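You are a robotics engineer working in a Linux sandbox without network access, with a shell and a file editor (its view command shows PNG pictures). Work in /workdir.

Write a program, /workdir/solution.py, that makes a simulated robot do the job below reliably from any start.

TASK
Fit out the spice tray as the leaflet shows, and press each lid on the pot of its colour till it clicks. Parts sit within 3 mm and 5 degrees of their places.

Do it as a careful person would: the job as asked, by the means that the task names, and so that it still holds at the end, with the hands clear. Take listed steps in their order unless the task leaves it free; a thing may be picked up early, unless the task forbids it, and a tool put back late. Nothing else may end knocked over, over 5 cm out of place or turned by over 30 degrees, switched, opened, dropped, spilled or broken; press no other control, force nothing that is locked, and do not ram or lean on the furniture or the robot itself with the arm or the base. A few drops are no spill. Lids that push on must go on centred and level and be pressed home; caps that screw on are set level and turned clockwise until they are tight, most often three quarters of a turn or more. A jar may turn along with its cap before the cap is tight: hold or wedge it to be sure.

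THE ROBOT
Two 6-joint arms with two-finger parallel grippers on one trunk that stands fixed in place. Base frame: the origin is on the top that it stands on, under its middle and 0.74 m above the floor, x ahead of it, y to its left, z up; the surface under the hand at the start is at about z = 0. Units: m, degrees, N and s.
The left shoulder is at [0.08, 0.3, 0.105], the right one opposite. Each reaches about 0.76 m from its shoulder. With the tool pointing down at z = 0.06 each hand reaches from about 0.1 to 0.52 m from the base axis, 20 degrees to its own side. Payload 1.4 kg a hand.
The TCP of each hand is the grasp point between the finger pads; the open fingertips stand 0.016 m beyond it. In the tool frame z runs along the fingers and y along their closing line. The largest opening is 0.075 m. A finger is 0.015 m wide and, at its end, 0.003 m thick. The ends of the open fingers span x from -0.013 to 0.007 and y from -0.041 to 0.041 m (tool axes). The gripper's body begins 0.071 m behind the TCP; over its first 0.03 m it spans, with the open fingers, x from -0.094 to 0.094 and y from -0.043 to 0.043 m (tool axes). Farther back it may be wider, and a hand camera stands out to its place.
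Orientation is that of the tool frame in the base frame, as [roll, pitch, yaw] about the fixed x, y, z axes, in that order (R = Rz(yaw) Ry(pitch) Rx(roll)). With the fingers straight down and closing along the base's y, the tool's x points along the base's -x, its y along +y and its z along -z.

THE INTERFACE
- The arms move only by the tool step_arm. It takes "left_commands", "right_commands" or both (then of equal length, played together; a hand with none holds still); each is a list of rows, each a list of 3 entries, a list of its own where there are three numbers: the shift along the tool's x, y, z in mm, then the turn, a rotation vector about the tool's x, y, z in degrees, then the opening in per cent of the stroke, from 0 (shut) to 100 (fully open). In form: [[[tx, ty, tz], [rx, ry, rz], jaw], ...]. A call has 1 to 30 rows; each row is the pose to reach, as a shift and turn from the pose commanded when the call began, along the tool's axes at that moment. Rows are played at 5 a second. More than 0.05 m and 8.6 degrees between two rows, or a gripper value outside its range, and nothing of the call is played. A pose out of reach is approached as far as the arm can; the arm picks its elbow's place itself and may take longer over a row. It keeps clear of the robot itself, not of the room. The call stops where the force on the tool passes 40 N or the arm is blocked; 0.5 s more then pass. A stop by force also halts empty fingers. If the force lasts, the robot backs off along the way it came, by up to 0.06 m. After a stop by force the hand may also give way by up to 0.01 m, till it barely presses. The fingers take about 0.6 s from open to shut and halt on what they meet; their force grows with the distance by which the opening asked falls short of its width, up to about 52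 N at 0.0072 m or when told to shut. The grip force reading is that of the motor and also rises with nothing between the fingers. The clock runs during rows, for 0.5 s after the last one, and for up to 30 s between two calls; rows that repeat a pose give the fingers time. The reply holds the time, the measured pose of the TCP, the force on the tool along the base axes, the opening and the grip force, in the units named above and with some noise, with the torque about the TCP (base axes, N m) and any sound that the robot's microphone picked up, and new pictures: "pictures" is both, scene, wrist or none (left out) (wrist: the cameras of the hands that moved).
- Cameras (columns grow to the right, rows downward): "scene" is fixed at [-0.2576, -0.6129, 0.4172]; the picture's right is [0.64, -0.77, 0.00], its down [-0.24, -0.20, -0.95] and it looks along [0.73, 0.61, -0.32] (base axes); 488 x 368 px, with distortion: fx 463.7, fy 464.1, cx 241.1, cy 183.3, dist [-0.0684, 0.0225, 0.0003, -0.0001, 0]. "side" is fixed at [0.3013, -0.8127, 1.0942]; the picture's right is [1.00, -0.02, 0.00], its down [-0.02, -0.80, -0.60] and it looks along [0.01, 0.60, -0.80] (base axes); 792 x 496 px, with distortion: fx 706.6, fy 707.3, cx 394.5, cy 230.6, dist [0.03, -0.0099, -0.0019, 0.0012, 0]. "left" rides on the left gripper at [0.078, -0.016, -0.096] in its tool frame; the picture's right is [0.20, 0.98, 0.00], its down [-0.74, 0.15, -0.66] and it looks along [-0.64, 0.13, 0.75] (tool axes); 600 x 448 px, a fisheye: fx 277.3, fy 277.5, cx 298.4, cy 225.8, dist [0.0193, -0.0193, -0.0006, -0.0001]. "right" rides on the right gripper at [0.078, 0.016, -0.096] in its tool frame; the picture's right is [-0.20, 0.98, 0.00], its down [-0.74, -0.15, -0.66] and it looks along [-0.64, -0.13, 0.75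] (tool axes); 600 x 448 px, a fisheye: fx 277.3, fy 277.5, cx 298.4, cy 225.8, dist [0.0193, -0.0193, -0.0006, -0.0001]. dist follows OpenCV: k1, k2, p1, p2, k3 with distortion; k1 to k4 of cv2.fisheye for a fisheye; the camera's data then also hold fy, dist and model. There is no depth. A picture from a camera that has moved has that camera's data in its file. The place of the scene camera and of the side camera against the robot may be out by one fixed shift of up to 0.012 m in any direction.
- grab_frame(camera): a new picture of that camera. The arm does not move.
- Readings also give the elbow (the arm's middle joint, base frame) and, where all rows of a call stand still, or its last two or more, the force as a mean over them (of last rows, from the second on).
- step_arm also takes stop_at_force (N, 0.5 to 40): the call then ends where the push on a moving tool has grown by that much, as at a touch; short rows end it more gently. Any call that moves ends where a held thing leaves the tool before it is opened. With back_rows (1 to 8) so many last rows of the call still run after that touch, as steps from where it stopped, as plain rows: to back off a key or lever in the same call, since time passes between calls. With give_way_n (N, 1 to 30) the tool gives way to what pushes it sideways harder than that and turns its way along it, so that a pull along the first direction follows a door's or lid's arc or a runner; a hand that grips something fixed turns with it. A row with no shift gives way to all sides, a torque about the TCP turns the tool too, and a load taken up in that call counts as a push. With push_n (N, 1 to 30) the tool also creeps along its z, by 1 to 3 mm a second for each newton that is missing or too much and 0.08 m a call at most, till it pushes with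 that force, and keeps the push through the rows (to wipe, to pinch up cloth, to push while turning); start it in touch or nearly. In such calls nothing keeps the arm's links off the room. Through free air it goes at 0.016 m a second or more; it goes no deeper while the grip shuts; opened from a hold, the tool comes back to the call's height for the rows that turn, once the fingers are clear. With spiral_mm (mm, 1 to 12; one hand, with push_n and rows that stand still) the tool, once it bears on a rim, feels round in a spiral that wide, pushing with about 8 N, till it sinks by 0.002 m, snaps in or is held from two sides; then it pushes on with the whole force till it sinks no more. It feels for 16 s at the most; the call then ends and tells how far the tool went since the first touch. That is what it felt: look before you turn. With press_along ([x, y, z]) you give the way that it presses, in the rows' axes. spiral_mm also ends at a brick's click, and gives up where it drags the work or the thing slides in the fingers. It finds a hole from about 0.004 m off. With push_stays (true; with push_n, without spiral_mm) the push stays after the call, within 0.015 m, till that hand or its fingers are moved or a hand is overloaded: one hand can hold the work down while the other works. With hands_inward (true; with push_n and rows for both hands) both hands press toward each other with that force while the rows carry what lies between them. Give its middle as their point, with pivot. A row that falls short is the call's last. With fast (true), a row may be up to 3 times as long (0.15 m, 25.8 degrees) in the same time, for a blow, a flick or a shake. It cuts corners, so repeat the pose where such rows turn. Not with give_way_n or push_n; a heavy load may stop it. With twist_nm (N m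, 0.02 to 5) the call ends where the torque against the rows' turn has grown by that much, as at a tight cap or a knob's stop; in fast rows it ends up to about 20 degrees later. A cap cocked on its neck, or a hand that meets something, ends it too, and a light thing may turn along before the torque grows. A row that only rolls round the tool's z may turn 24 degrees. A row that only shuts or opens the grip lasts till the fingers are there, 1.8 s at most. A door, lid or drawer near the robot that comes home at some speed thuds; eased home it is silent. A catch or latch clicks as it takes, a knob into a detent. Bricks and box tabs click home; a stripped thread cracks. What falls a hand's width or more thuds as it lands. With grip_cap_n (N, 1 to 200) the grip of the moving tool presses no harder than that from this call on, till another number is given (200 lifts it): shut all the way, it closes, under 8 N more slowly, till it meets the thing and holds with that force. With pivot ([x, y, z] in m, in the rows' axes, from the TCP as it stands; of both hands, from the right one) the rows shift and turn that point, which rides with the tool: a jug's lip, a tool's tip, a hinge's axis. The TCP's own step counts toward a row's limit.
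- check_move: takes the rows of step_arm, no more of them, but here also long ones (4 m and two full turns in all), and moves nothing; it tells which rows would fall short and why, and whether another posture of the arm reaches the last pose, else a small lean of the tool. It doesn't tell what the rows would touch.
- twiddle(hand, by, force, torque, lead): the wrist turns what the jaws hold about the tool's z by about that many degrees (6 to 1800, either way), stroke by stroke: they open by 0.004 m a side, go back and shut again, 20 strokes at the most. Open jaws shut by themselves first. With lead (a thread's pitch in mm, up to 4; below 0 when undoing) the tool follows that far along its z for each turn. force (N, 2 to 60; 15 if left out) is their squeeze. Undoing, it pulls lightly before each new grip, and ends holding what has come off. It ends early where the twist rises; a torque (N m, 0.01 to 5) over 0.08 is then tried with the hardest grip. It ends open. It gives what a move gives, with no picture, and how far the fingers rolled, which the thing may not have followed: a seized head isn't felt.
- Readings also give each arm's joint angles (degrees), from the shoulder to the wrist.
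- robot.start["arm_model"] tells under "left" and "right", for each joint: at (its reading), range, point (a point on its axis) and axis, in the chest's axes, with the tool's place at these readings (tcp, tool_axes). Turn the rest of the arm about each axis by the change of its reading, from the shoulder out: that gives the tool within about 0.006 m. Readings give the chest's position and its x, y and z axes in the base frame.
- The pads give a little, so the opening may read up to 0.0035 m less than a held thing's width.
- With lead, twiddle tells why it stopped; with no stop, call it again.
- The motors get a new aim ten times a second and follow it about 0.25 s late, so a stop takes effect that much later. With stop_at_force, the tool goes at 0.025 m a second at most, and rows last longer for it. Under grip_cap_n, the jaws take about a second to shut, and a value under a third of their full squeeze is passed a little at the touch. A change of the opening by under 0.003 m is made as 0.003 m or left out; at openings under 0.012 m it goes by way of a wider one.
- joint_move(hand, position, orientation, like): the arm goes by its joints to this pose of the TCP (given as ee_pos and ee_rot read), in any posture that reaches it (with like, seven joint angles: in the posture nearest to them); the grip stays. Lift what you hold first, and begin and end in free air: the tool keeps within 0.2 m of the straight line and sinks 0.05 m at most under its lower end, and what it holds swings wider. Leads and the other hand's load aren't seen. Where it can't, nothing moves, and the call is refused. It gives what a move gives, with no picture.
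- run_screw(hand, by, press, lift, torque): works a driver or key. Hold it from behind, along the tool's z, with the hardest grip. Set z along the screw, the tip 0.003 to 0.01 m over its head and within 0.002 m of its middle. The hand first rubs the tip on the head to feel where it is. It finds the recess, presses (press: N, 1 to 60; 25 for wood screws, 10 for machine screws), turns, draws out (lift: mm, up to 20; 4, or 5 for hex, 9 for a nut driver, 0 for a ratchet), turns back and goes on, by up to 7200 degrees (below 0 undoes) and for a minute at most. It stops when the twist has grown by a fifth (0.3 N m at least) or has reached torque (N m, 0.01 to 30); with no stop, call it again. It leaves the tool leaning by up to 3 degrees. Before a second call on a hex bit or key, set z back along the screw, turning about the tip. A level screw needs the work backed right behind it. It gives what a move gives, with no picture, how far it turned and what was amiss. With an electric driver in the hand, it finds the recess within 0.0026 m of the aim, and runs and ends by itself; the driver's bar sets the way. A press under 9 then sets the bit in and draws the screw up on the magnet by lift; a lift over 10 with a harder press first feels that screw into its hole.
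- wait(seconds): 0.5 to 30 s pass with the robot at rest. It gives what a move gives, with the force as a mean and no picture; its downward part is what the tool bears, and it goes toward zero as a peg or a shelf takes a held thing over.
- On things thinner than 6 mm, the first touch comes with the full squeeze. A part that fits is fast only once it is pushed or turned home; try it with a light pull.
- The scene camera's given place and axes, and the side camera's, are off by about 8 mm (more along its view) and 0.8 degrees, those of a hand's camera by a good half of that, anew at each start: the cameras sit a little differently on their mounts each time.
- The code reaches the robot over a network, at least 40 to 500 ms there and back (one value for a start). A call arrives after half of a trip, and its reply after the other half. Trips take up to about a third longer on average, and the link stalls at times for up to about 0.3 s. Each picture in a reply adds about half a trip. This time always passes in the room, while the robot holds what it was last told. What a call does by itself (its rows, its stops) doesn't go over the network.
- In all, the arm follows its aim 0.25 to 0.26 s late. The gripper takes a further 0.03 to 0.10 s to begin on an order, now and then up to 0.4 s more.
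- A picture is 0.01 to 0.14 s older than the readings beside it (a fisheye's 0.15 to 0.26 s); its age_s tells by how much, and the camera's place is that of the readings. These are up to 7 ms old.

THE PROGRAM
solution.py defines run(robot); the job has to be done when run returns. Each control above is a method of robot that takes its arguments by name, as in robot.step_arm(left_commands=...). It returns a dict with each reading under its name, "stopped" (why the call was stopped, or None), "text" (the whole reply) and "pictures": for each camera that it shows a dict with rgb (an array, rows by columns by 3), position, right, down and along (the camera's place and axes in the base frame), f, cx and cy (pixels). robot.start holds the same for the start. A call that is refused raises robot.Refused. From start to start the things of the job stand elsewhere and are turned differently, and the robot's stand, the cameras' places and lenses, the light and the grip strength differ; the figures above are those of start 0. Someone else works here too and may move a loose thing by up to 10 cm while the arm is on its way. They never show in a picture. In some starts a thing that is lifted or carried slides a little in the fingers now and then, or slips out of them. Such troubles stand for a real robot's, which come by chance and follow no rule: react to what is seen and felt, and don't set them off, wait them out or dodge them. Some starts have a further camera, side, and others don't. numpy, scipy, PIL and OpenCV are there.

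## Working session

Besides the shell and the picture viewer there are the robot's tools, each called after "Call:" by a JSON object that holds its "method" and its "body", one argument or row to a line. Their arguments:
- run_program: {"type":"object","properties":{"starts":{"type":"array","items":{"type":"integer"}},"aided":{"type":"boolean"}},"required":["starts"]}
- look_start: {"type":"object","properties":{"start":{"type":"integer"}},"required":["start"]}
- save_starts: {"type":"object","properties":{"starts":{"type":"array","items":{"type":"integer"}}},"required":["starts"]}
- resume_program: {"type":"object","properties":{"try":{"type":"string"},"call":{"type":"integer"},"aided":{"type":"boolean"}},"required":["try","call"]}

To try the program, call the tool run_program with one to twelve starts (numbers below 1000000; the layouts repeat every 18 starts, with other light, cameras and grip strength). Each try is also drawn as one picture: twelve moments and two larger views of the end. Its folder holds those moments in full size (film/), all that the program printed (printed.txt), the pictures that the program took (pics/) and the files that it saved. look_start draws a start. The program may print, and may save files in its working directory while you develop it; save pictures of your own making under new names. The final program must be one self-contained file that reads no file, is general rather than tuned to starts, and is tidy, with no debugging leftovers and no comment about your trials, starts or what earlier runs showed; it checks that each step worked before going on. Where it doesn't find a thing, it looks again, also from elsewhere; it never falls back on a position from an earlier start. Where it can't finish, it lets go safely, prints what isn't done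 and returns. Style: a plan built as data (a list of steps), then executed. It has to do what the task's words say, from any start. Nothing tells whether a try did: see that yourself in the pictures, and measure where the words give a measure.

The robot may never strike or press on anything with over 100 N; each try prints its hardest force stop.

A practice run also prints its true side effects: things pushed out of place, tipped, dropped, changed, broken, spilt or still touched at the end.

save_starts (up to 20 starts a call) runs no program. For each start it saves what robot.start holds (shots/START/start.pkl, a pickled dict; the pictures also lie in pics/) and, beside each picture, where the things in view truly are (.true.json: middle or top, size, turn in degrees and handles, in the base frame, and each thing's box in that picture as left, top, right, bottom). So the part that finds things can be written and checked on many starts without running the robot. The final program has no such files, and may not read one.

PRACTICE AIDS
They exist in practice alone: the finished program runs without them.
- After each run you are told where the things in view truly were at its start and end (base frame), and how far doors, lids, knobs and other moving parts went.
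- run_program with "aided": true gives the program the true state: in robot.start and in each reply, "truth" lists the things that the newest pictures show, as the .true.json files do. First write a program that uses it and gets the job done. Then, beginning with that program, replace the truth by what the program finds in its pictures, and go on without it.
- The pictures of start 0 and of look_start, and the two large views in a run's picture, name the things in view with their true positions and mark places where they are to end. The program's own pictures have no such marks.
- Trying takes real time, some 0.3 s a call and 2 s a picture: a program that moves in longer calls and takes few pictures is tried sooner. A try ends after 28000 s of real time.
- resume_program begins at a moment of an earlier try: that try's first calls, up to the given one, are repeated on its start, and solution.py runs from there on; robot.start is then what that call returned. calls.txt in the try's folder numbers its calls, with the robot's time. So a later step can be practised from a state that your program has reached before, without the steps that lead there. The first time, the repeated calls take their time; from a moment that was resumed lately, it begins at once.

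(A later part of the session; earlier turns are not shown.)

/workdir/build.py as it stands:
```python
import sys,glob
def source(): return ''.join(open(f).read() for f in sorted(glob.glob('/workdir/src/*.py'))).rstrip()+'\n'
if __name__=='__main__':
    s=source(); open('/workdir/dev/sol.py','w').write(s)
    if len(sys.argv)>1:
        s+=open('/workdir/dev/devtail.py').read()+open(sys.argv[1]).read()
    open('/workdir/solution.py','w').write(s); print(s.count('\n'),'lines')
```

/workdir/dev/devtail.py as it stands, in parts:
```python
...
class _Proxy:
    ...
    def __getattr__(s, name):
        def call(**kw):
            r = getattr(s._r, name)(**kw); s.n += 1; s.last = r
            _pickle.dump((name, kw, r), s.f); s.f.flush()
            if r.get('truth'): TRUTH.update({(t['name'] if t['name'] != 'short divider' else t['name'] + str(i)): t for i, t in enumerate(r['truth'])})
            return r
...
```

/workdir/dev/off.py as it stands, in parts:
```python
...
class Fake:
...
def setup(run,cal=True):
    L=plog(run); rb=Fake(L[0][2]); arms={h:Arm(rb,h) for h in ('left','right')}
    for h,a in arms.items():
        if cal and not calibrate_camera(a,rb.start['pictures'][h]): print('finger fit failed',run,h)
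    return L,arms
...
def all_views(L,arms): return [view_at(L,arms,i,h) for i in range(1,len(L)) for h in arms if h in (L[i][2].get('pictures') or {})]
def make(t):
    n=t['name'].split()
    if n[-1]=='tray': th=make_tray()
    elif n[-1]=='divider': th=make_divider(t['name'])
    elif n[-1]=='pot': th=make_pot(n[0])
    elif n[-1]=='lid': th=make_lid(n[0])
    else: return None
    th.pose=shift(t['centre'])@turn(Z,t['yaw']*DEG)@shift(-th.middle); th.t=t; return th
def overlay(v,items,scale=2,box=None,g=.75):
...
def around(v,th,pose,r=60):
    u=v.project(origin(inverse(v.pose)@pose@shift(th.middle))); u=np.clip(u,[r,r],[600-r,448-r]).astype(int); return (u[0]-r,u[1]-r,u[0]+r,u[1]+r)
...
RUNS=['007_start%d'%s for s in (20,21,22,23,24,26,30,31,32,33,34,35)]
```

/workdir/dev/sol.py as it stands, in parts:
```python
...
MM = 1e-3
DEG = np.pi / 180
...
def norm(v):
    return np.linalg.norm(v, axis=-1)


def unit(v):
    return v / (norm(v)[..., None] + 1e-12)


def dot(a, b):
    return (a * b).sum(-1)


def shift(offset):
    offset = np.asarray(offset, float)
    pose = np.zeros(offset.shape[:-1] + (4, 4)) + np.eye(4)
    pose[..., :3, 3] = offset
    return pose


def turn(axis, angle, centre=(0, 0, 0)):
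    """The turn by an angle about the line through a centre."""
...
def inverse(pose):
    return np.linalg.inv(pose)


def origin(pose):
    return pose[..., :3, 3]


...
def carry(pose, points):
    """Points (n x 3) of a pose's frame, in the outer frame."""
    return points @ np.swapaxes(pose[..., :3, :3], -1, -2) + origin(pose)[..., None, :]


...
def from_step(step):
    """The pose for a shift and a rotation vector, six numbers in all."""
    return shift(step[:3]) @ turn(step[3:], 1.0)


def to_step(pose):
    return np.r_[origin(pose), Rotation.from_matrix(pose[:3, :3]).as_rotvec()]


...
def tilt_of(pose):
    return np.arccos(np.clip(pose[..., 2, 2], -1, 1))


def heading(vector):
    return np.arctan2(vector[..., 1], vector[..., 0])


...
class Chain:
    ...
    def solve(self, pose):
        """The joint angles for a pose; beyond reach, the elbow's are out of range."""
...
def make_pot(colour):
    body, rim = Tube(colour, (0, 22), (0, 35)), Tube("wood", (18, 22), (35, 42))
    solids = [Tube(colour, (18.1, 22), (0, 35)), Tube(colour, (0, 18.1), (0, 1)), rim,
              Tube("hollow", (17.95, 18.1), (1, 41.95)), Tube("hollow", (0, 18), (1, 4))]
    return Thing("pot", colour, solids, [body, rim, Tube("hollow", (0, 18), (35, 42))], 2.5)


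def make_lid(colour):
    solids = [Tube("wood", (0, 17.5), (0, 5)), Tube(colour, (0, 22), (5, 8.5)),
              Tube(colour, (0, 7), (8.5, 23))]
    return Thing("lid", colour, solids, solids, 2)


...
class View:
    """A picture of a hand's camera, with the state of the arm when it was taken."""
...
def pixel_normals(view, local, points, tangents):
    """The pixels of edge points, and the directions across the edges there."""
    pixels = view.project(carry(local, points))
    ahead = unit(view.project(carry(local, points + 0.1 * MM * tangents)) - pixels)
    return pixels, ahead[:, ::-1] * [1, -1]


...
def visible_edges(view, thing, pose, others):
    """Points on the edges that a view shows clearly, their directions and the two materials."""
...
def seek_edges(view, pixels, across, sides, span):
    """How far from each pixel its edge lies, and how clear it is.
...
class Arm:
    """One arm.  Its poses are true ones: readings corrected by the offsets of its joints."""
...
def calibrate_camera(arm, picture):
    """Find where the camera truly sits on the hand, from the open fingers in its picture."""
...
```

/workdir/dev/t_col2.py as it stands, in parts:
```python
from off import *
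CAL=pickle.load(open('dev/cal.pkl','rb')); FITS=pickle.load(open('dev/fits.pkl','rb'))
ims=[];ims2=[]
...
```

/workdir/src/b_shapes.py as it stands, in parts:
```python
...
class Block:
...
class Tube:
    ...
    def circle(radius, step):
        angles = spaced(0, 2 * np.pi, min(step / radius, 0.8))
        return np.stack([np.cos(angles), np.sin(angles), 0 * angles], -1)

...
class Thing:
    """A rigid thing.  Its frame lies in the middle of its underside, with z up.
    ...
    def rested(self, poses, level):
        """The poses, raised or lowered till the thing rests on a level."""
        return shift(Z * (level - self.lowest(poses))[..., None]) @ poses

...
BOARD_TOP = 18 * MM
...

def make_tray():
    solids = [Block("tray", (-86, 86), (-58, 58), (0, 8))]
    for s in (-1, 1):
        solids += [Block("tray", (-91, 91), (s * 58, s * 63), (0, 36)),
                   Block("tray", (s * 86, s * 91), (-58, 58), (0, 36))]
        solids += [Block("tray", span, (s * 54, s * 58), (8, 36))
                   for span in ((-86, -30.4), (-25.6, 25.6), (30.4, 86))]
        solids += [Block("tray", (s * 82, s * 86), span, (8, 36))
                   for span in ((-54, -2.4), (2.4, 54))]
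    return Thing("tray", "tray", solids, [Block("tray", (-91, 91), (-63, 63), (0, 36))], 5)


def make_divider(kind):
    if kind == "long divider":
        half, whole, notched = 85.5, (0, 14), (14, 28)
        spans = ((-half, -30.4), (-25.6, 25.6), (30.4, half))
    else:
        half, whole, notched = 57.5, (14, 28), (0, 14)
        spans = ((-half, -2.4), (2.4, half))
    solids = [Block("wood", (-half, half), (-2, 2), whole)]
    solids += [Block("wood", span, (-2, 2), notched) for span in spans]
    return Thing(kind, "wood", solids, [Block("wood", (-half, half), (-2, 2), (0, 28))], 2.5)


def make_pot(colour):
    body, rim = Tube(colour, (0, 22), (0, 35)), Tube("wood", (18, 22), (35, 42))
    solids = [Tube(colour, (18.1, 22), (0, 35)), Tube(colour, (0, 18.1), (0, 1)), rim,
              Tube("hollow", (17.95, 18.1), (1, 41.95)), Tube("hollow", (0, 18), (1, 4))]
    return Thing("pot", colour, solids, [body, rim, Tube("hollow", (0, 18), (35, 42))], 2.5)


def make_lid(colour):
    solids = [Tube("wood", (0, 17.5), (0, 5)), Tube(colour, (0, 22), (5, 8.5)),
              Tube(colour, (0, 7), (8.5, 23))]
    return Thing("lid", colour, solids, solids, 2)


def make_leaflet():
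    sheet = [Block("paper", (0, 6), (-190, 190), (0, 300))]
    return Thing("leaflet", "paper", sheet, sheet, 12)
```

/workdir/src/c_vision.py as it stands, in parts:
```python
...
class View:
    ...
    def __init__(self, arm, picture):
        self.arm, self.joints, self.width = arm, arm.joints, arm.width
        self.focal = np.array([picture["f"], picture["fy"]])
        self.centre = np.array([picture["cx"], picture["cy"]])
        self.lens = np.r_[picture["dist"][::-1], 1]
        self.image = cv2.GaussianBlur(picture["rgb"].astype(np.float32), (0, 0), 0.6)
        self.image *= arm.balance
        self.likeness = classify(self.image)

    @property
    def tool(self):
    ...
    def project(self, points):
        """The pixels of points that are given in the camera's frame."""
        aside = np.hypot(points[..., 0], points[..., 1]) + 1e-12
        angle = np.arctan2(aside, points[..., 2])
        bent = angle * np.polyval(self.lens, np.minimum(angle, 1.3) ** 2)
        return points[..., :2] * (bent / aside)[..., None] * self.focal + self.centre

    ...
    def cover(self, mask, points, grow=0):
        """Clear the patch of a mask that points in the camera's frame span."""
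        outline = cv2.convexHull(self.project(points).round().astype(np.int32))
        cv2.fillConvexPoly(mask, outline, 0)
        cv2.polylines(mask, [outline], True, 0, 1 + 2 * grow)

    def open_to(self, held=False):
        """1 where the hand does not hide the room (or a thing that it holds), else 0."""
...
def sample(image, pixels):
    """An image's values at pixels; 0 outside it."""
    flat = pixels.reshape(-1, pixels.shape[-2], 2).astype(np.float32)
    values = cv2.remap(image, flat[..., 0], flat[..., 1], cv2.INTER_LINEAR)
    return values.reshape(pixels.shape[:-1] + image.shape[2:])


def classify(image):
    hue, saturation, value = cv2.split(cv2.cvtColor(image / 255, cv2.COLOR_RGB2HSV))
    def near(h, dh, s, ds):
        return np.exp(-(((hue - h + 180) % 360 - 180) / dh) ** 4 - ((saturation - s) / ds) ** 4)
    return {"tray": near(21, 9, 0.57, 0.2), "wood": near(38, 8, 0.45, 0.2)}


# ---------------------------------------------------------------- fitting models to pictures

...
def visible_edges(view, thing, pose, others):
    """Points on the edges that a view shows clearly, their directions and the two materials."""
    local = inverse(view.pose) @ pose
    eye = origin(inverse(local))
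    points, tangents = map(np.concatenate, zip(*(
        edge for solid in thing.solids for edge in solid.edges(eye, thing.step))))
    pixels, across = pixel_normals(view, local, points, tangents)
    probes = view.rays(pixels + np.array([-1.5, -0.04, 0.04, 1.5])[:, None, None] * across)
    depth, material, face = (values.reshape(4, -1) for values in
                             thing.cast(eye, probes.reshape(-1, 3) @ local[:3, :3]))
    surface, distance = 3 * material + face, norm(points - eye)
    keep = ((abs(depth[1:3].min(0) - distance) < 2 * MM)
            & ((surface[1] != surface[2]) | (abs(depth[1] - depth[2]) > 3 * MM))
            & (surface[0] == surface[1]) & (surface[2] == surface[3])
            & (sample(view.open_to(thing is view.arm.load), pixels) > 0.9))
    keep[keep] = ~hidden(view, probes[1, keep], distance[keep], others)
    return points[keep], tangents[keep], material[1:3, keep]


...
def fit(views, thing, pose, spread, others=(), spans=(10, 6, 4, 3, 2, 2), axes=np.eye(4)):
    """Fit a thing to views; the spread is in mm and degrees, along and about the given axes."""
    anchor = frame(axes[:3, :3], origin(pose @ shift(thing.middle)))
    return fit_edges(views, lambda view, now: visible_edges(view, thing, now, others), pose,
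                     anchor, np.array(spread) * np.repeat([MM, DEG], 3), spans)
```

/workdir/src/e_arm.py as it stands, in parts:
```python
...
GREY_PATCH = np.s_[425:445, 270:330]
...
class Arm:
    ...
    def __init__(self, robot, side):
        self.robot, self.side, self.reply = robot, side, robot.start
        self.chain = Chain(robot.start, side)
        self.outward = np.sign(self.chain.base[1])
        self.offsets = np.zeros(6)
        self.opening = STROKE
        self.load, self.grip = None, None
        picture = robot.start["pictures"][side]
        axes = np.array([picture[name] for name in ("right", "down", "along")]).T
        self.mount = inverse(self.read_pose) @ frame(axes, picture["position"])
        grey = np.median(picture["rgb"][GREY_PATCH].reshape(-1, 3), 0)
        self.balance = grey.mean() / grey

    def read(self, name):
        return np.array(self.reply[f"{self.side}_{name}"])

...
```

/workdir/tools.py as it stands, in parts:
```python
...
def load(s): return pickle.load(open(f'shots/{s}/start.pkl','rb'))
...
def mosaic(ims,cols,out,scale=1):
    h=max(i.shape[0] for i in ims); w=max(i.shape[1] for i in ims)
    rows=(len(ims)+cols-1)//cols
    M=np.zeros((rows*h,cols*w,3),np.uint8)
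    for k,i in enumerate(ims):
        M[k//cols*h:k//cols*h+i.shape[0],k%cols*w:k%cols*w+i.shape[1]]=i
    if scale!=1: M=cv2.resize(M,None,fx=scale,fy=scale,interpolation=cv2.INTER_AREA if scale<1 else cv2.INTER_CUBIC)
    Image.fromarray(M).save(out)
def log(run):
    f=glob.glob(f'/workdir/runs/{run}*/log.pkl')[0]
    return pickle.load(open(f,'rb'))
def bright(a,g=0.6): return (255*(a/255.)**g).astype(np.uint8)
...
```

View /workdir/pics/m.png

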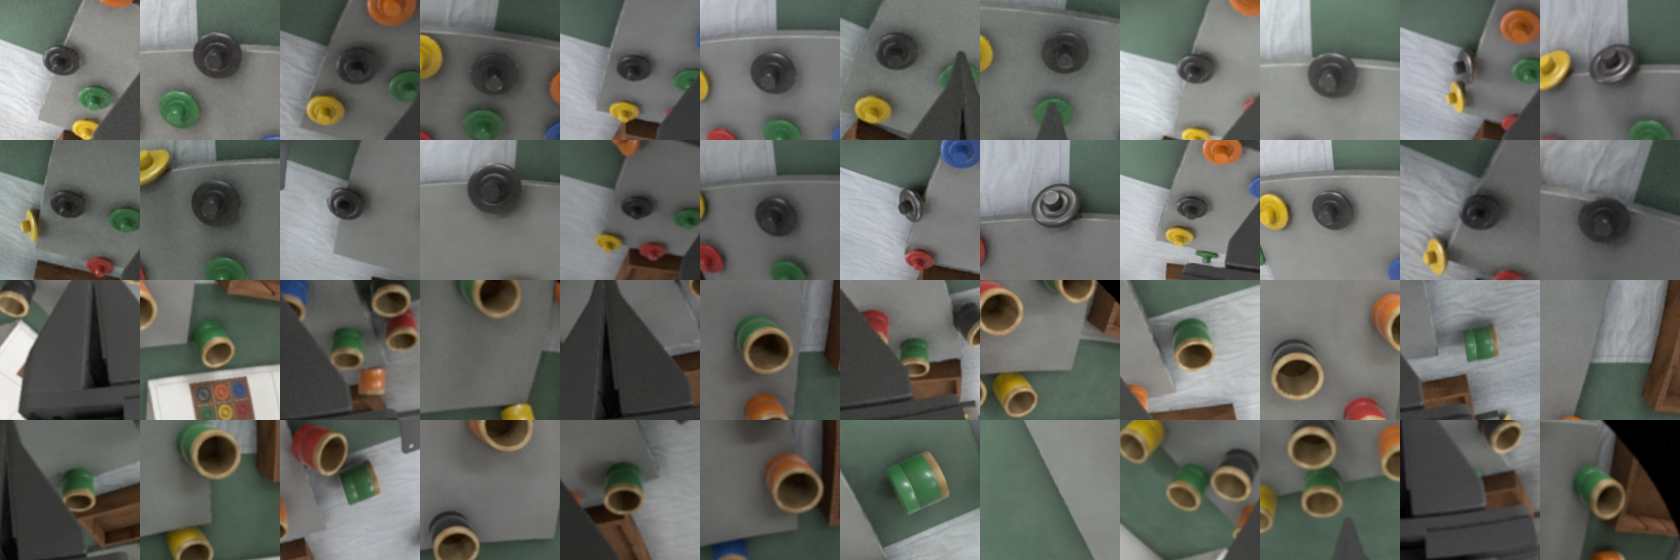

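```bash
cd /workdir; python - <<'EOF'
s=open('src/c_vision.py').read()
i=s.index('def classify'); j=s.index('# ---------------------------------------------------------------- fitting')
s=s[:i]+'''# The ranges of hue (degrees), saturation and brightness of each material.
LOOKS = {
    "wood": ((29, 48), (0.28, 0.58), (0.27, 9)), "hollow": ((28.5, 42), (0.44, 9), (-1, 0.38)),
    "tray": ((16, 28.5), (0.42, 0.74), (-1, 0.62)), "paper": ((-999, 999), (-1, 0.17), (0.52, 9)),
    "green": ((105, 150), (0.32, 9), (-1, 9)), "yellow": ((39, 58), (0.56, 9), (0.22, 9)),
    "red": ((-15, 12), (0.35, 9), (-1, 9)), "orange": ((13, 31), (0.69, 9), (0.27, 9)),
    "blue": ((200, 240), (0.35, 9), (-1, 9)), "black": ((-999, 999), (-1, 0.2), (-1, 0.235))}


def classify(image):
    """For each material, how much each pixel looks like it, from 0 to 1."""
    hue, saturation, value = cv2.split(cv2.cvtColor(image / 255, cv2.COLOR_RGB2HSV))
    channels = (hue + 60) % 360 - 60, saturation, value
    matt = cv2.morphologyEx(value, cv2.MORPH_OPEN, np.ones((5, 5)))
    likeness = {}
    for material, ranges in LOOKS.items():
        values = channels[:2] + (matt,) if material == "black" else channels
        likeness[material] = np.prod([
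            np.clip(0.5 + np.minimum(x - low, high - x) / softness, 0, 1)
            for x, (low, high), softness in zip(values, ranges, (5, 0.1, 0.12))], 0)
    return likeness


'''+s[j:]
s=s.replace('''        self.likeness = classify(self.image)
''','''        self.likeness = classify(self.image)
        self.masks = {held: self.open_to(held) for held in (False, True)}
''').replace("sample(view.open_to(thing is view.arm.load), pixels)","sample(view.masks[thing is view.arm.load], pixels)")
open('src/c_vision.py','w').write(s)
s=open('src/e_arm.py').read()
s=s.replace('''        grey = np.median(picture["rgb"][GREY_PATCH].reshape(-1, 3), 0)
        self.balance = grey.mean() / grey
''','''        grey = picture["rgb"][GREY_PATCH].mean((0, 1))
        self.balance = 80 / np.median(picture["rgb"][:200, 100:500].max(2)) * grey.mean() / grey
''')
open('src/e_arm.py','w').write(s)
s=open('src/b_shapes.py').read()
s=s.replace('Block("paper", (0, 6), (-190, 190), (0, 300))','Block("paper", (-190, 190), (-3, 3), (0, 300))')
open('src/b_shapes.py','w').write(s)
EOF
cat > src/d_search.py <<'EOF'
# ---------------------------------------------------------------- searching for things

# The ways in which each kind of thing may rest: its tilt in degrees, and the height under it.
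RESTS = {
    "tray": [(0, 0)],
    "leaflet": [(25, 0)],
    "long divider": [(0, BOARD_TOP), (0, BOARD_TOP), (90, 0), (90, BOARD_TOP)],
    "pot": [(0, 0), (0, BOARD_TOP), (30, 0), (30, 0), (90, 0), (90, 0), (90, BOARD_TOP), (180, 0)],
    "lid": [(0, 0), (0, BOARD_TOP), (25, 0), (45, 0), (60, 0), (60, 0), (135, 0), (135, BOARD_TOP)]}
RESTS["short divider"] = RESTS["long divider"]
MAP_STEP = 4 * MM
MAP_POINTS = np.stack(np.meshgrid(np.arange(0.08, 0.66, MAP_STEP), np.arange(-0.58, 0.58, MAP_STEP),
                                  [0.03], indexing="ij"), -1)[:, :, 0]


def unexplained(view, others):
    """1 where a view shows neither the hand nor one of the other things, else 0."""
    mask = view.masks[False].copy()
    for other in others:
        points = carry(inverse(view.pose) @ other.pose, other.corners)
        points = points[unit(points)[:, 2] > 0.3]
        if len(points):
            view.cover(mask, points)
    return mask


def likely_spots(views, masks, thing, count):
    """The spots of the table where the views show patches of a thing's colour and size."""
    total = seen = 0
    for view, mask in zip(views, masks):
        points = carry(inverse(view.pose), MAP_POINTS)
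        weight = sample(mask, view.project(points)) / norm(points) ** 2
        total += weight * sample(view.likeness[thing.colour], view.project(points))
        seen += weight
    share = total / (seen + 3)
    size = thing.radius / MAP_STEP
    contrast = cv2.GaussianBlur(share, (0, 0), size / 3) - cv2.GaussianBlur(share, (0, 0), size)
    spots = []
    while len(spots) < count and contrast.max() > 0.01:
        spots.append(MAP_POINTS[np.unravel_index(contrast.argmax(), contrast.shape)])
        contrast[norm(MAP_POINTS - spots[-1]) < 45 * MM] = 0
    return spots


def agreement(views, masks, thing, poses, spot):
    """For each pose, the area over which the views show the thing's colours, less the rest."""
    score = 0
    for view, mask in zip(views, masks):
        local = (inverse(view.pose) @ poses).astype(np.float32)
        for material, points, normals in thing.skin:
            points = carry(local, points.astype(np.float32))
            facing = -dot(normals.astype(np.float32) @ np.swapaxes(local[:, :3, :3], 1, 2), points)
            evidence = sample((view.likeness[material] - 0.4) * mask, view.project(points))
            score += (dot(evidence, np.maximum(facing, 0) / norm(points) ** 3)
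                      * norm(spot - origin(view.pose)))
    return score


def best_rest(views, masks, thing, spot):
    """The pose near a spot that agrees best with the views, by a narrowing random search."""
    def poses_of(states):
        x, y, yaw, tilt, level = states.T
        poses = shift(np.c_[x, y, 0 * x]) @ turn(Z, yaw) @ turn(X, tilt) @ shift(-thing.middle)
        return thing.rested(poses, level)

    random = np.random.default_rng(0)
    rests = np.array(RESTS[thing.kind]) * [DEG, 1]
    count, reach = 100, 0.3 * thing.radius
    spread = np.array([reach, reach, 0.5, 12 * DEG, 2 * MM]) * np.ones((len(rests), 1, 5))
    spread[np.isin(rests[:, 0].round(3), np.radians([0, 180]).round(3)), :, 3] = 0
    states = np.concatenate([random.normal(spot[:2], reach, (len(rests), count, 2)),
                             random.uniform(-np.pi, np.pi, (len(rests), count, 1)),
                             rests[:, None].repeat(count, 1)], -1)
    for narrowing in (0.6, 0.4, 0.25, 0.15, 0.1, 0.06, 0.04, 0):
        scores = agreement(views, masks, thing, poses_of(states.reshape(-1, 5)), spot)
        scores = scores.reshape(states.shape[:2])
        leading = np.argsort(-scores.max(1))[:max(1, round(narrowing * 12))]
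        best = np.argsort(-scores[leading], 1)[:, :5, None]
        states, spread = np.take_along_axis(states[leading], best, 1), spread[leading]
        trials = states.repeat(14, 1)
        states = np.concatenate([states, random.normal(trials, narrowing * spread)], 1)
    return poses_of(states[0, :1])[0], scores.max()


def search(views, thing, others, near=None):
    """Find a thing in views, anywhere or near a given spot; return its pose or None."""
    masks = [unexplained(view, others) for view in views]
    results = []
    for spot in likely_spots(views, masks, thing, 3) if near is None else [near]:
        cost = [norm(spot - origin(view.pose)) / (0.01 + np.mean(sample(mask, view.project(
            carry(inverse(view.pose), spot + thing.radius / 2 * Tube.circle(1, 1))))))
            for view, mask in zip(views, masks)]
        chosen = [i for i in np.argsort(cost)[:3] if cost[i] < 2]
        if chosen:
            close = [views[i] for i in chosen]
            pose, score = best_rest(close, [masks[i] for i in chosen], thing, spot)
            support = np.mean([fit([view], thing, pose, (3, 3, 3, 2, 2, 2), others, (5, 3, 2))[1]
                               for view in close])
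            results.append((score / len(close) / thing.radius ** 2, support, pose))
    return sorted(results, key=lambda r: -r[0] * r[1])


EOF
cat > dev/t_find.py <<'EOF'
from off import *
import time
CAL=pickle.load(open('dev/cal.pkl','rb'))
def axis_err(p,t):
    return tilt_of(p)/DEG-t.t['tilt']
runs=[r for r in RUNS if len(sys.argv)<2 or r[-2:] in sys.argv[1].split(',')]
for run in runs:
    t0=time.time(); L,arms=setup(run,False)
    for h,a in arms.items(): a.mount,a.offsets=CAL[run][0][h]
    V=all_views(L,arms); T=[t for t in map(make,L[0][2]['truth']) if t]; tray=[t for t in T if t.kind=='tray'][0]
    S=V[:4]+V[7:11]
    leaf=make_leaflet(); r=search(S,leaf,[],np.array([.58,0,.14])); leaf.pose=r[0][2]
    print(run,'leaflet',np.array(r[0][:2]),origin(leaf.pose).round(3),round(heading(leaf.pose[:3,0])/DEG),round(tilt_of(leaf.pose)/DEG),'rack',[t.t['centre'][:2] for t in T if t.kind=='long divider'])
    known=[leaf]; out=[]
    order=sorted(T,key=lambda t:(['tray','pot','lid','long divider','short divider'].index(t.kind),t.colour=='black'))
    for t in order:
        r=search(V if t.kind!='tray' else S,t,known)
        if not r: out.append(t.name+' NONE'); continue
        t.pose=r[0][2]; known.append(t); e=min([(t.centre-o.t['centre'])/MM for o in T if o.name==t.name],key=norm)
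        bad=norm(e)>25 or abs(axis_err(t.pose,t))>10
        if bad or '-v' in sys.argv or (len(r)>1 and r[1][0]*r[1][1]>.6*r[0][0]*r[0][1] and t.kind!='short divider') or r[0][1]<.45: print('   ','BAD' if bad else '',t.name,e.round(),'tilt %.0f/%d'%(tilt_of(t.pose)/DEG,t.t['tilt']),[np.round(x[:2],2).tolist() for x in r])
    print('    %.0fs'%(time.time()-t0),out)
    if '-p' in sys.argv: mosaic([overlay(v,[(t,t.pose) for t in known],1) for v in V[:3]+V[7:10]],3,'pics/m.png')
EOF
python dev/t_find.py 26 -v -p
```

```text
007_start26 leaflet [0.57 0.59] [ 0.52 -0.03  0.  ] 88 37 rack [[0.446, 0.205]]
     tray [-12.  -6.  -3.] tilt 0/0 [[1.55, 0.81], [1.53, 0.8], [1.47, 0.82]]
     red pot [-13.  -6.  -1.] tilt 0/0 [[3.8, 0.86], [3.65, 0.38], [1.2, 0.41]]
     yellow pot [-14.  -7.  -0.] tilt 0/0 [[4.18, 0.74], [0.64, 0.31], [0.78, 0.16]]
     green pot [-12.  -3.   1.] tilt 91/90 [[3.59, 0.73], [1.38, 0.2]]
     blue pot [-14.  -5.   0.] tilt 0/0 [[3.83, 0.85], [2.11, 0.41], [1.58, 0.22]]
     orange pot [-11.  -6.  -1.] tilt 0/0 [[2.91, 0.8], [2.58, 0.8], [1.52, 0.18]]
    BAD black pot [-390.  628.  -17.] tilt 106/0 [[2.34, 0.34], [2.26, 0.16], [0.46, 0.21]]
     red lid [-10.  -3.   4.] tilt 0/0 [[9.01, 0.71], [0.06, 0.15], [0.03, 0.16]]
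     yellow lid [-10.  -0.   1.] tilt 54/58 [[4.24, 0.69], [1.43, 0.51], [1.35, 0.35]]
     green lid [-9.  1.  0.] tilt 0/0 [[4.98, 0.67], [0.0, 0.23]]
     blue lid [-7. -0.  2.] tilt 0/0 [[5.07, 0.69], [2.82, 0.4], [2.89, 0.27]]
     orange lid [-7.  1. -0.] tilt 0/0 [[4.99, 0.65], [0.1, 0.27], [-0.19, 0.16]]
    BAD black lid [-4.  3. -0.] tilt 31/57 [[2.97, 0.27], [2.92, 0.22], [2.74, 0.23]]
     long divider [-7. -2. -0.] tilt 0/0 [[0.54, 0.64], [0.51, 0.65], [0.49, 0.64]]
     short divider [-8. -2.  1.] tilt 0/0 [[1.09, 0.65], [0.92, 0.62], [0.8, 0.58]]
     short divider [-6. -2.  0.] tilt 0/0 [[0.63, 0.54], [0.6, 0.5], [0.48, 0.56]]
    10s []
```

View /workdir/pics/m.png

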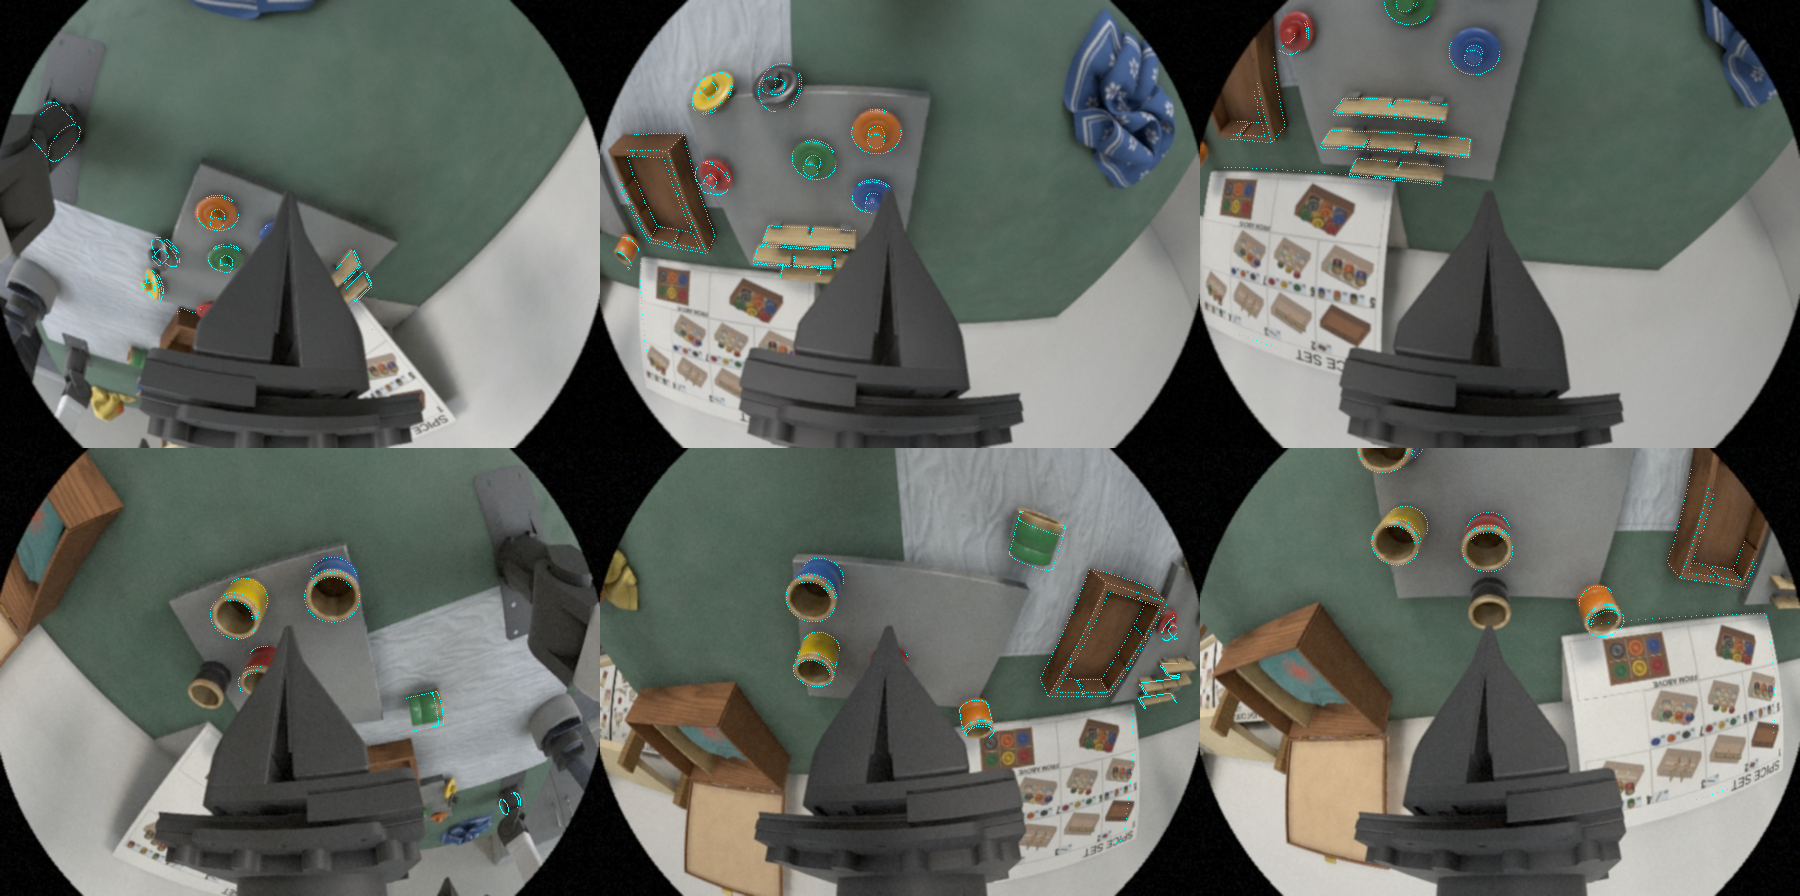

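```bash
cd /workdir; cat > dev/t_zoom.py <<'EOF'
from off import *
import pickle
L=log('005'); rb=Fake(L[0][3]); arms={h:Arm(rb,h) for h in ('left','right')}
for h,a in arms.items(): print(calibrate_camera(a,rb.start['pictures'][h]))
ims=[]
for i in (10,11,12,33,34):
    r=L[i][3]; h='left' if i<20 else 'right'; arms[h].reply=r; v=View(arms[h],r['pictures'][h])
    th=make_lid('blue') if h=='left' else make_pot('blue')
    res=search([v],th,[]); p=res[0][2]; p,s=fit([v],th,p,(3,3,3,3,3,3)); print(i,s,origin(p),tilt_of(p)/DEG)
    b=around(v,th,p,56); ims+=[overlay(v,[],4,b),overlay(v,[(th,p)],4,b)]
mosaic(ims[::2][:4]+ims[1::2][:4],4,'pics/m.png')
EOF
python dev/t_zoom.py
```

```text
True
True
10 0.52539265 [0.36 0.31 0.02] 4.081620506869126
11 0.52940124 [0.36 0.31 0.02] 1.643099186526868
12 0.3546044 [0.24 0.58 0.04] 109.40462843846421
33 0.8260283 [ 0.35 -0.4   0.02] 0.9527600786922275
34 0.7914438 [ 0.35 -0.4   0.01] 2.0842340703047872
```

View /workdir/pics/m.png

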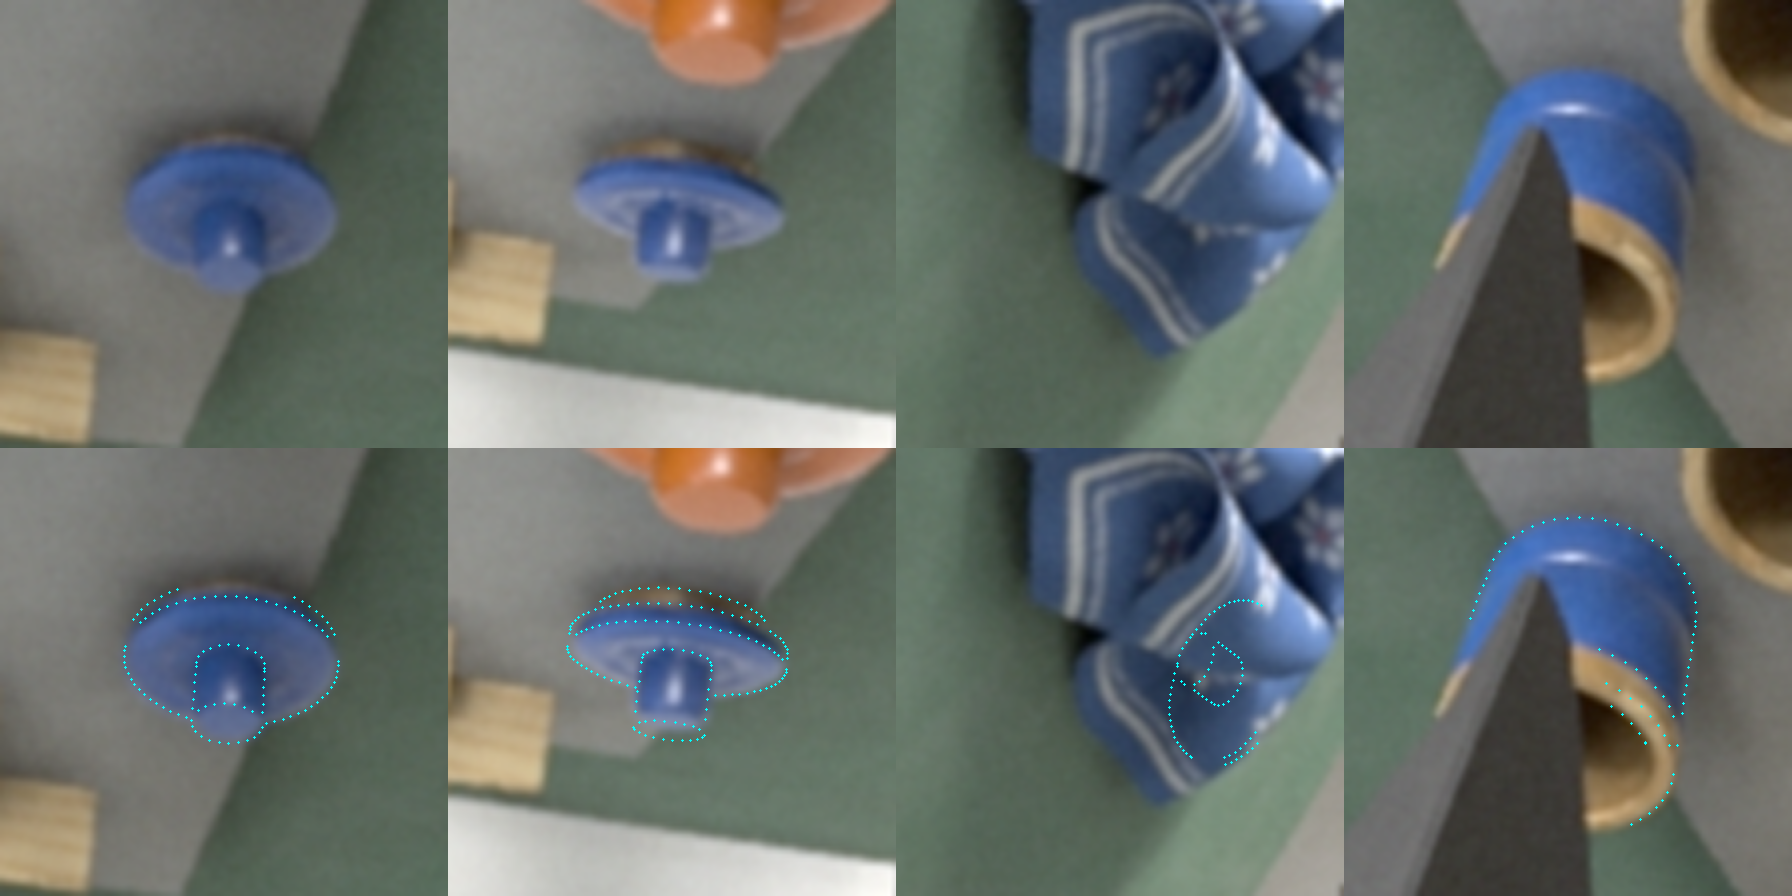

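```bash
cd /workdir; cat > dev/dims.py <<'EOF'
from off import *
def keys_of(th,p,t):
    r=lambda x: round(float(x)/MM,1)
    if th.kind in('pot','lid'):
        rad=unit(p*[1,1,0])
        if abs(t[2])>.9: return [(('sil',r(norm(p[:2]))),rad)]
        k=(r(norm(p[:2])),r(p[2])); return [(('r',)+k,rad),(('z',)+k,Z)]
    return [(('xyz'[a],r(abs(p[a]))),np.eye(3)[a]*(np.sign(p[a]) or 1)) for a in range(3) if abs(t[a])<.5]
def bundle(obs,prior=1.0):
    """obs: (view, thing, pose, spread, others)"""
    K={};A=np.zeros((60,60));b=np.zeros(60);N=np.zeros(60);C=np.zeros(60); res=[]
    for v,th,p0,sp,oth in obs:
        p,s=fit([v],th,p0,sp,oth,(6,4,3,2,2))
        if s<.4: continue
        P,T,S=visible_edges(v,th,p,oth); loc=inverse(v.pose)@p; px,ac=pixel_normals(v,loc,P,T); g,c=seek_edges(v,px,ac,S,2)
        an=shift(origin(p0@shift(th.middle))); st=to_step(inverse(an)@p@inverse(p0)@an)
        J=np.array([dot(v.project(carry(inverse(v.pose)@an@from_step(1e-4*e)@inverse(an)@p,P))-px,ac)/1e-4 for e in np.eye(6)]).T
        G=np.array([dot(v.project(carry(loc,P+1e-5*e))-px,ac)/1e-5*MM for e in np.eye(3)]).T
        D=np.zeros((len(P),60))
        for i in range(len(P)):
            for k,d in keys_of(th,P[i],T[i]): j=K.setdefault(k,len(K)); D[i,j]=G[i]@d; N[j]+=1; C[j]+=c[i]
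        w=c/(1+(g/.8)**2); St=np.diag((np.array(sp)*np.repeat([MM,DEG],3))**-2.)*3
        H=np.linalg.inv(J.T*w@J+St); A+=D.T*w@D-(D.T*w@J)@H@(J.T*w@D); b+=D.T*w@g-(D.T*w@J)@H@(J.T*w@g-St@st); res.append(np.median(abs(g[c>.7])))
    d=np.linalg.solve(A+np.eye(60)*20/prior,b)
    print(len(res),'mad',np.mean(res).round(3),'; '.join('%s %+.2f c%.1f'%(' '.join(map(str,k)),d[j],C[j]/N[j]) for k,j in sorted(K.items(),key=lambda x:str(x[0][1:])) if N[j]>40))
if __name__=='__main__':
    CAL=pickle.load(open('dev/cal.pkl','rb')); FITS=pickle.load(open('dev/fits.pkl','rb')); O={}
    for run in RUNS:
        L,arms=setup(run,False)
        for h,a in arms.items(): a.mount,a.offsets=CAL[run][0][h]
        V=all_views(L,arms)
        for v in V: v.likeness={k:x for k,x in v.likeness.items()}
        for k,t,p,s in FITS[run]:
            th=make(t)
            if th.kind not in sys.argv[1:] and th.kind.split()[0] not in sys.argv[1:]: continue
            eye=origin(V[k].pose); c=origin(p); lev=round(origin(th.pose)[2]/.018)*.018; c=eye+(c-eye)*(lev-eye[2])/(c[2]-eye[2])
            O.setdefault(th.kind,[]).append((V[k],th,shift(c)@turn(Z,heading(p[:3,0])),[8,8,.5,.3,.3,3],[]))
    for k,o in O.items(): print(k); bundle(o)
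EOF
python dev/dims.py pot lid tray long short
```

```text
lid
187 mad 0.371 r 17.5 0.0 -0.30 c1.0; z 17.5 0.0 +0.18 c1.0; r 22.0 5.0 -0.51 c1.0; z 22.0 5.0 +0.38 c1.0; r 22.0 8.5 +0.08 c1.0; z 22.0 8.5 +0.03 c1.0; sil 22.0 +0.04 c1.0; r 7.0 23.0 +0.01 c0.9; z 7.0 23.0 +0.02 c0.9; r 7.0 8.5 +0.18 c0.8; z 7.0 8.5 +0.50 c0.8; sil 7.0 +0.10 c0.8
long divider
14 mad 0.383 z 0.0 -0.50 c0.9; z 14.0 +0.12 c0.9; y 2.0 -0.43 c1.0; x 25.6 +0.02 c1.0; z 28.0 +0.22 c1.0; x 30.4 -0.23 c1.0; x 85.5 -0.38 c1.0
short divider
20 mad 0.301 z 0.0 -0.40 c0.9; y 2.0 -0.38 c1.0; x 2.4 -0.23 c1.0; z 28.0 +0.61 c1.0; x 57.5 -0.16 c1.0
tray
78 mad 0.25 z 0.0 +1.06 c1.0; y 2.4 -0.05 c0.9; x 25.6 +0.12 c0.9; x 30.4 -0.09 c0.9; z 36.0 +0.26 c0.9; y 54.0 +0.07 c0.8; y 58.0 -0.09 c0.9; y 63.0 -0.08 c0.9; z 8.0 +0.65 c0.7; x 82.0 +0.04 c0.9; x 86.0 -0.05 c0.9; x 91.0 -0.02 c1.0
pot
144 mad 0.327 r 17.9 42.0 -0.30 c1.0; z 17.9 42.0 -0.19 c1.0; r 18.0 4.0 -0.04 c1.0; z 18.0 4.0 -0.07 c1.0; r 18.0 42.0 -0.37 c1.0; z 18.0 42.0 -0.26 c1.0; r 22.0 0.0 -0.44 c0.9; z 22.0 0.0 +0.63 c0.9; r 22.0 35.0 -0.43 c1.0; z 22.0 35.0 -0.01 c1.0; r 22.0 42.0 -0.17 c1.0; z 22.0 42.0 +0.16 c1.0; sil 22.0 -0.16 c0.9
```

```bash
cd /workdir; python - <<'EOF'
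s=open('src/b_shapes.py').read()
i=s.index('def make_tray')
s=s[:i]+'''def make_tray():
    solids = [Block("tray", (-86, 86), (-58, 58), (1, 8.3))]
    for s in (-1, 1):
        solids += [Block("tray", (-91, 91), (s * 58, s * 63), (1, 36)),
                   Block("tray", (s * 86, s * 91), (-58, 58), (1, 36))]
        solids += [Block("tray", span, (s * 54, s * 58), (8, 36))
                   for span in ((-86, -30.3), (-25.7, 25.7), (30.3, 86))]
        solids += [Block("tray", (s * 82, s * 86), span, (8, 36))
                   for span in ((-54, -2.3), (2.3, 54))]
    return Thing("tray", "tray", solids, [Block("tray", (-91, 91), (-63, 63), (0, 36))], 5)


def make_divider(kind):
    if kind == "long divider":
        half, whole, notched = 85.3, (0, 14), (14, 28)
        spans = ((-half, -30.3), (-25.7, 25.7), (30.3, half))
    else:
        half, whole, notched = 57.3, (14, 28), (0, 14)
        spans = ((-half, -2.3), (2.3, half))
    solids = [Block("wood", (-half, half), (-1.8, 1.8), whole)]
    solids += [Block("wood", span, (-1.8, 1.8), notched) for span in spans]
    return Thing(kind, "wood", solids, [Block("wood", (-half, half), (-2, 2), (0, 28))], 2.5)


def make_pot(colour):
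    rim = Tube("wood", (17.65, 21.8), (35, 42))
    solids = [rim, Tube(colour, (17.8, 21.8), (0.8, 35)), Tube(colour, (0, 17.8), (0.8, 2)),
              Tube("hollow", (17.64, 17.8), (2, 41.99)), Tube("hollow", (0, 17.8), (2, 4))]
    hull = [rim, Tube(colour, (0, 21.8), (0, 35)), Tube("hollow", (0, 17.65), (35, 42))]
    return Thing("pot", colour, solids, hull, 2.5)


def make_lid(colour):
    solids = [Tube("wood", (0, 17.2), (0, 5.7)), Tube(colour, (0, 21.8), (5.7, 8.7)),
              Tube(colour, (0, 7.05), (8.7, 23))]
    return Thing("lid", colour, solids, solids, 2)


def make_leaflet():
    sheet = [Block("paper", (-190, 190), (-3, 3), (0, 300))]
    return Thing("leaflet", "paper", sheet, sheet, 12)


'''
open('src/b_shapes.py','w').write(s)
EOF
cat > dev/t_leaf.py <<'EOF'
from off import *
CAL=pickle.load(open('dev/cal.pkl','rb')); run='007_start33'
L,arms=setup(run,False)
for h,a in arms.items(): a.mount,a.offsets=CAL[run][0][h]
V=all_views(L,arms)
# orthophotos on a leaning plane and on the table
ims=[]
for k in (2,6,9,12):
    v=V[k]; P=shift([.522,0,0])@turn(Y,25*DEG); a,b=np.meshgrid(np.arange(.25,-.25,-.001),np.arange(.38,-.04,-.001))
    ims.append(sample(v.image,v.project(carry(inverse(v.pose)@P,np.stack([0*a,a,b],-1)))).clip(0,255).astype(np.uint8))
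for i in ims: i[::20,::4]=255,0,0; i[::4,10::20]=255,0,0; i[380]=0,0,255; i[:,250]=0,0,255
mosaic(ims,4,'pics/m.png',.9)
EOF
python dev/t_leaf.py
```

```text
(no output)
```

View /workdir/pics/m.png

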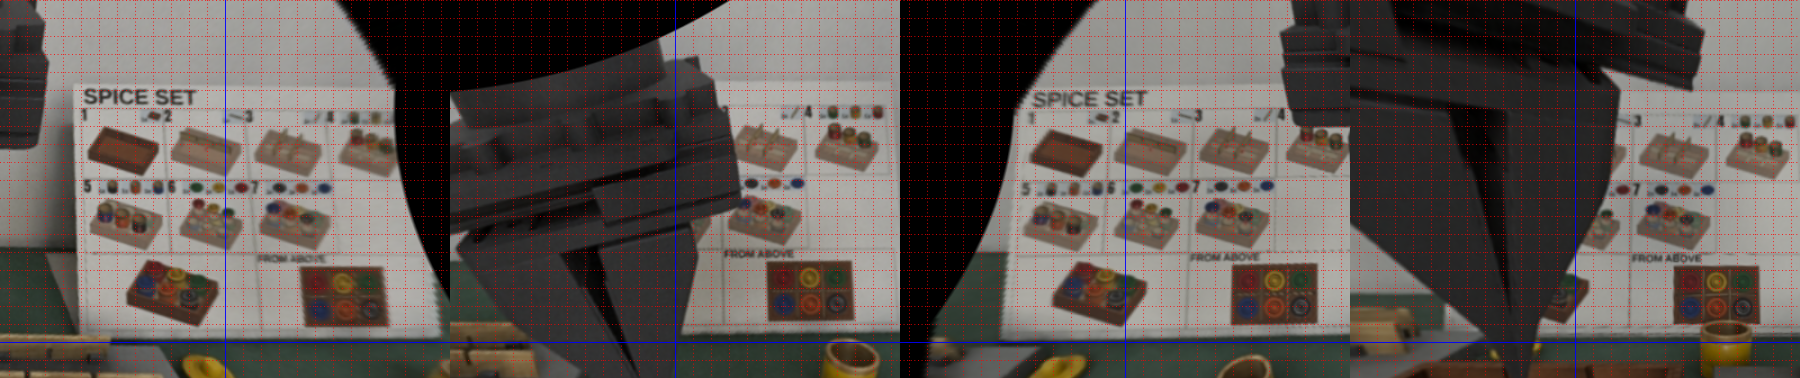

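```bash
cd /workdir; cat > dev/t_leaf.py <<'EOF'
from off import *
from dims import bundle
CAL=pickle.load(open('dev/cal.pkl','rb')); run='007_start33'
L,arms=setup(run,False)
for h,a in arms.items(): a.mount,a.offsets=CAL[run][0][h]
V=all_views(L,arms)
P=shift([.522,0,0])@turn(Y,25*DEG)
def tri(obs):
    A=0;b=0
    for k,(u,w) in obs:
        p=carry(P,np.array([[0,.25-u/.9*.001,.38-w/.9*.001]]))[0]; o=origin(V[k].pose); d=unit(p-o); M=np.eye(3)-np.outer(d,d); A=A+M; b=b+M@o
    return np.linalg.solve(A,b)*1000
print('BL',tri([(2,(80,335)),(9,(101,340))]),'TL',tri([(2,(74,85)),(9,(116,87))]))
print('S',tri([(2,(90,97)),(9,(139,99))]),'yellow',tri([(2,(343,283)),(9,(375,280)),(6,(360,277)),(12,(367,281))]),'pic3',tri([(2,(288,152)),(9,(335,152)),(6,(312,150))]))
mosaic([bright(V[k].image.clip(0,255),.9) for k in (9,13,6)],3,'pics/m.png')
EOF
python dev/t_leaf.py
```

```text
BL [536.25 155.69  -7.45] TL [677.29 158.13 256.49]
S [677.62 136.63 242.87] yellow [ 569.88 -157.56   52.41] pic3 [ 647.88 -104.23  185.19]
```

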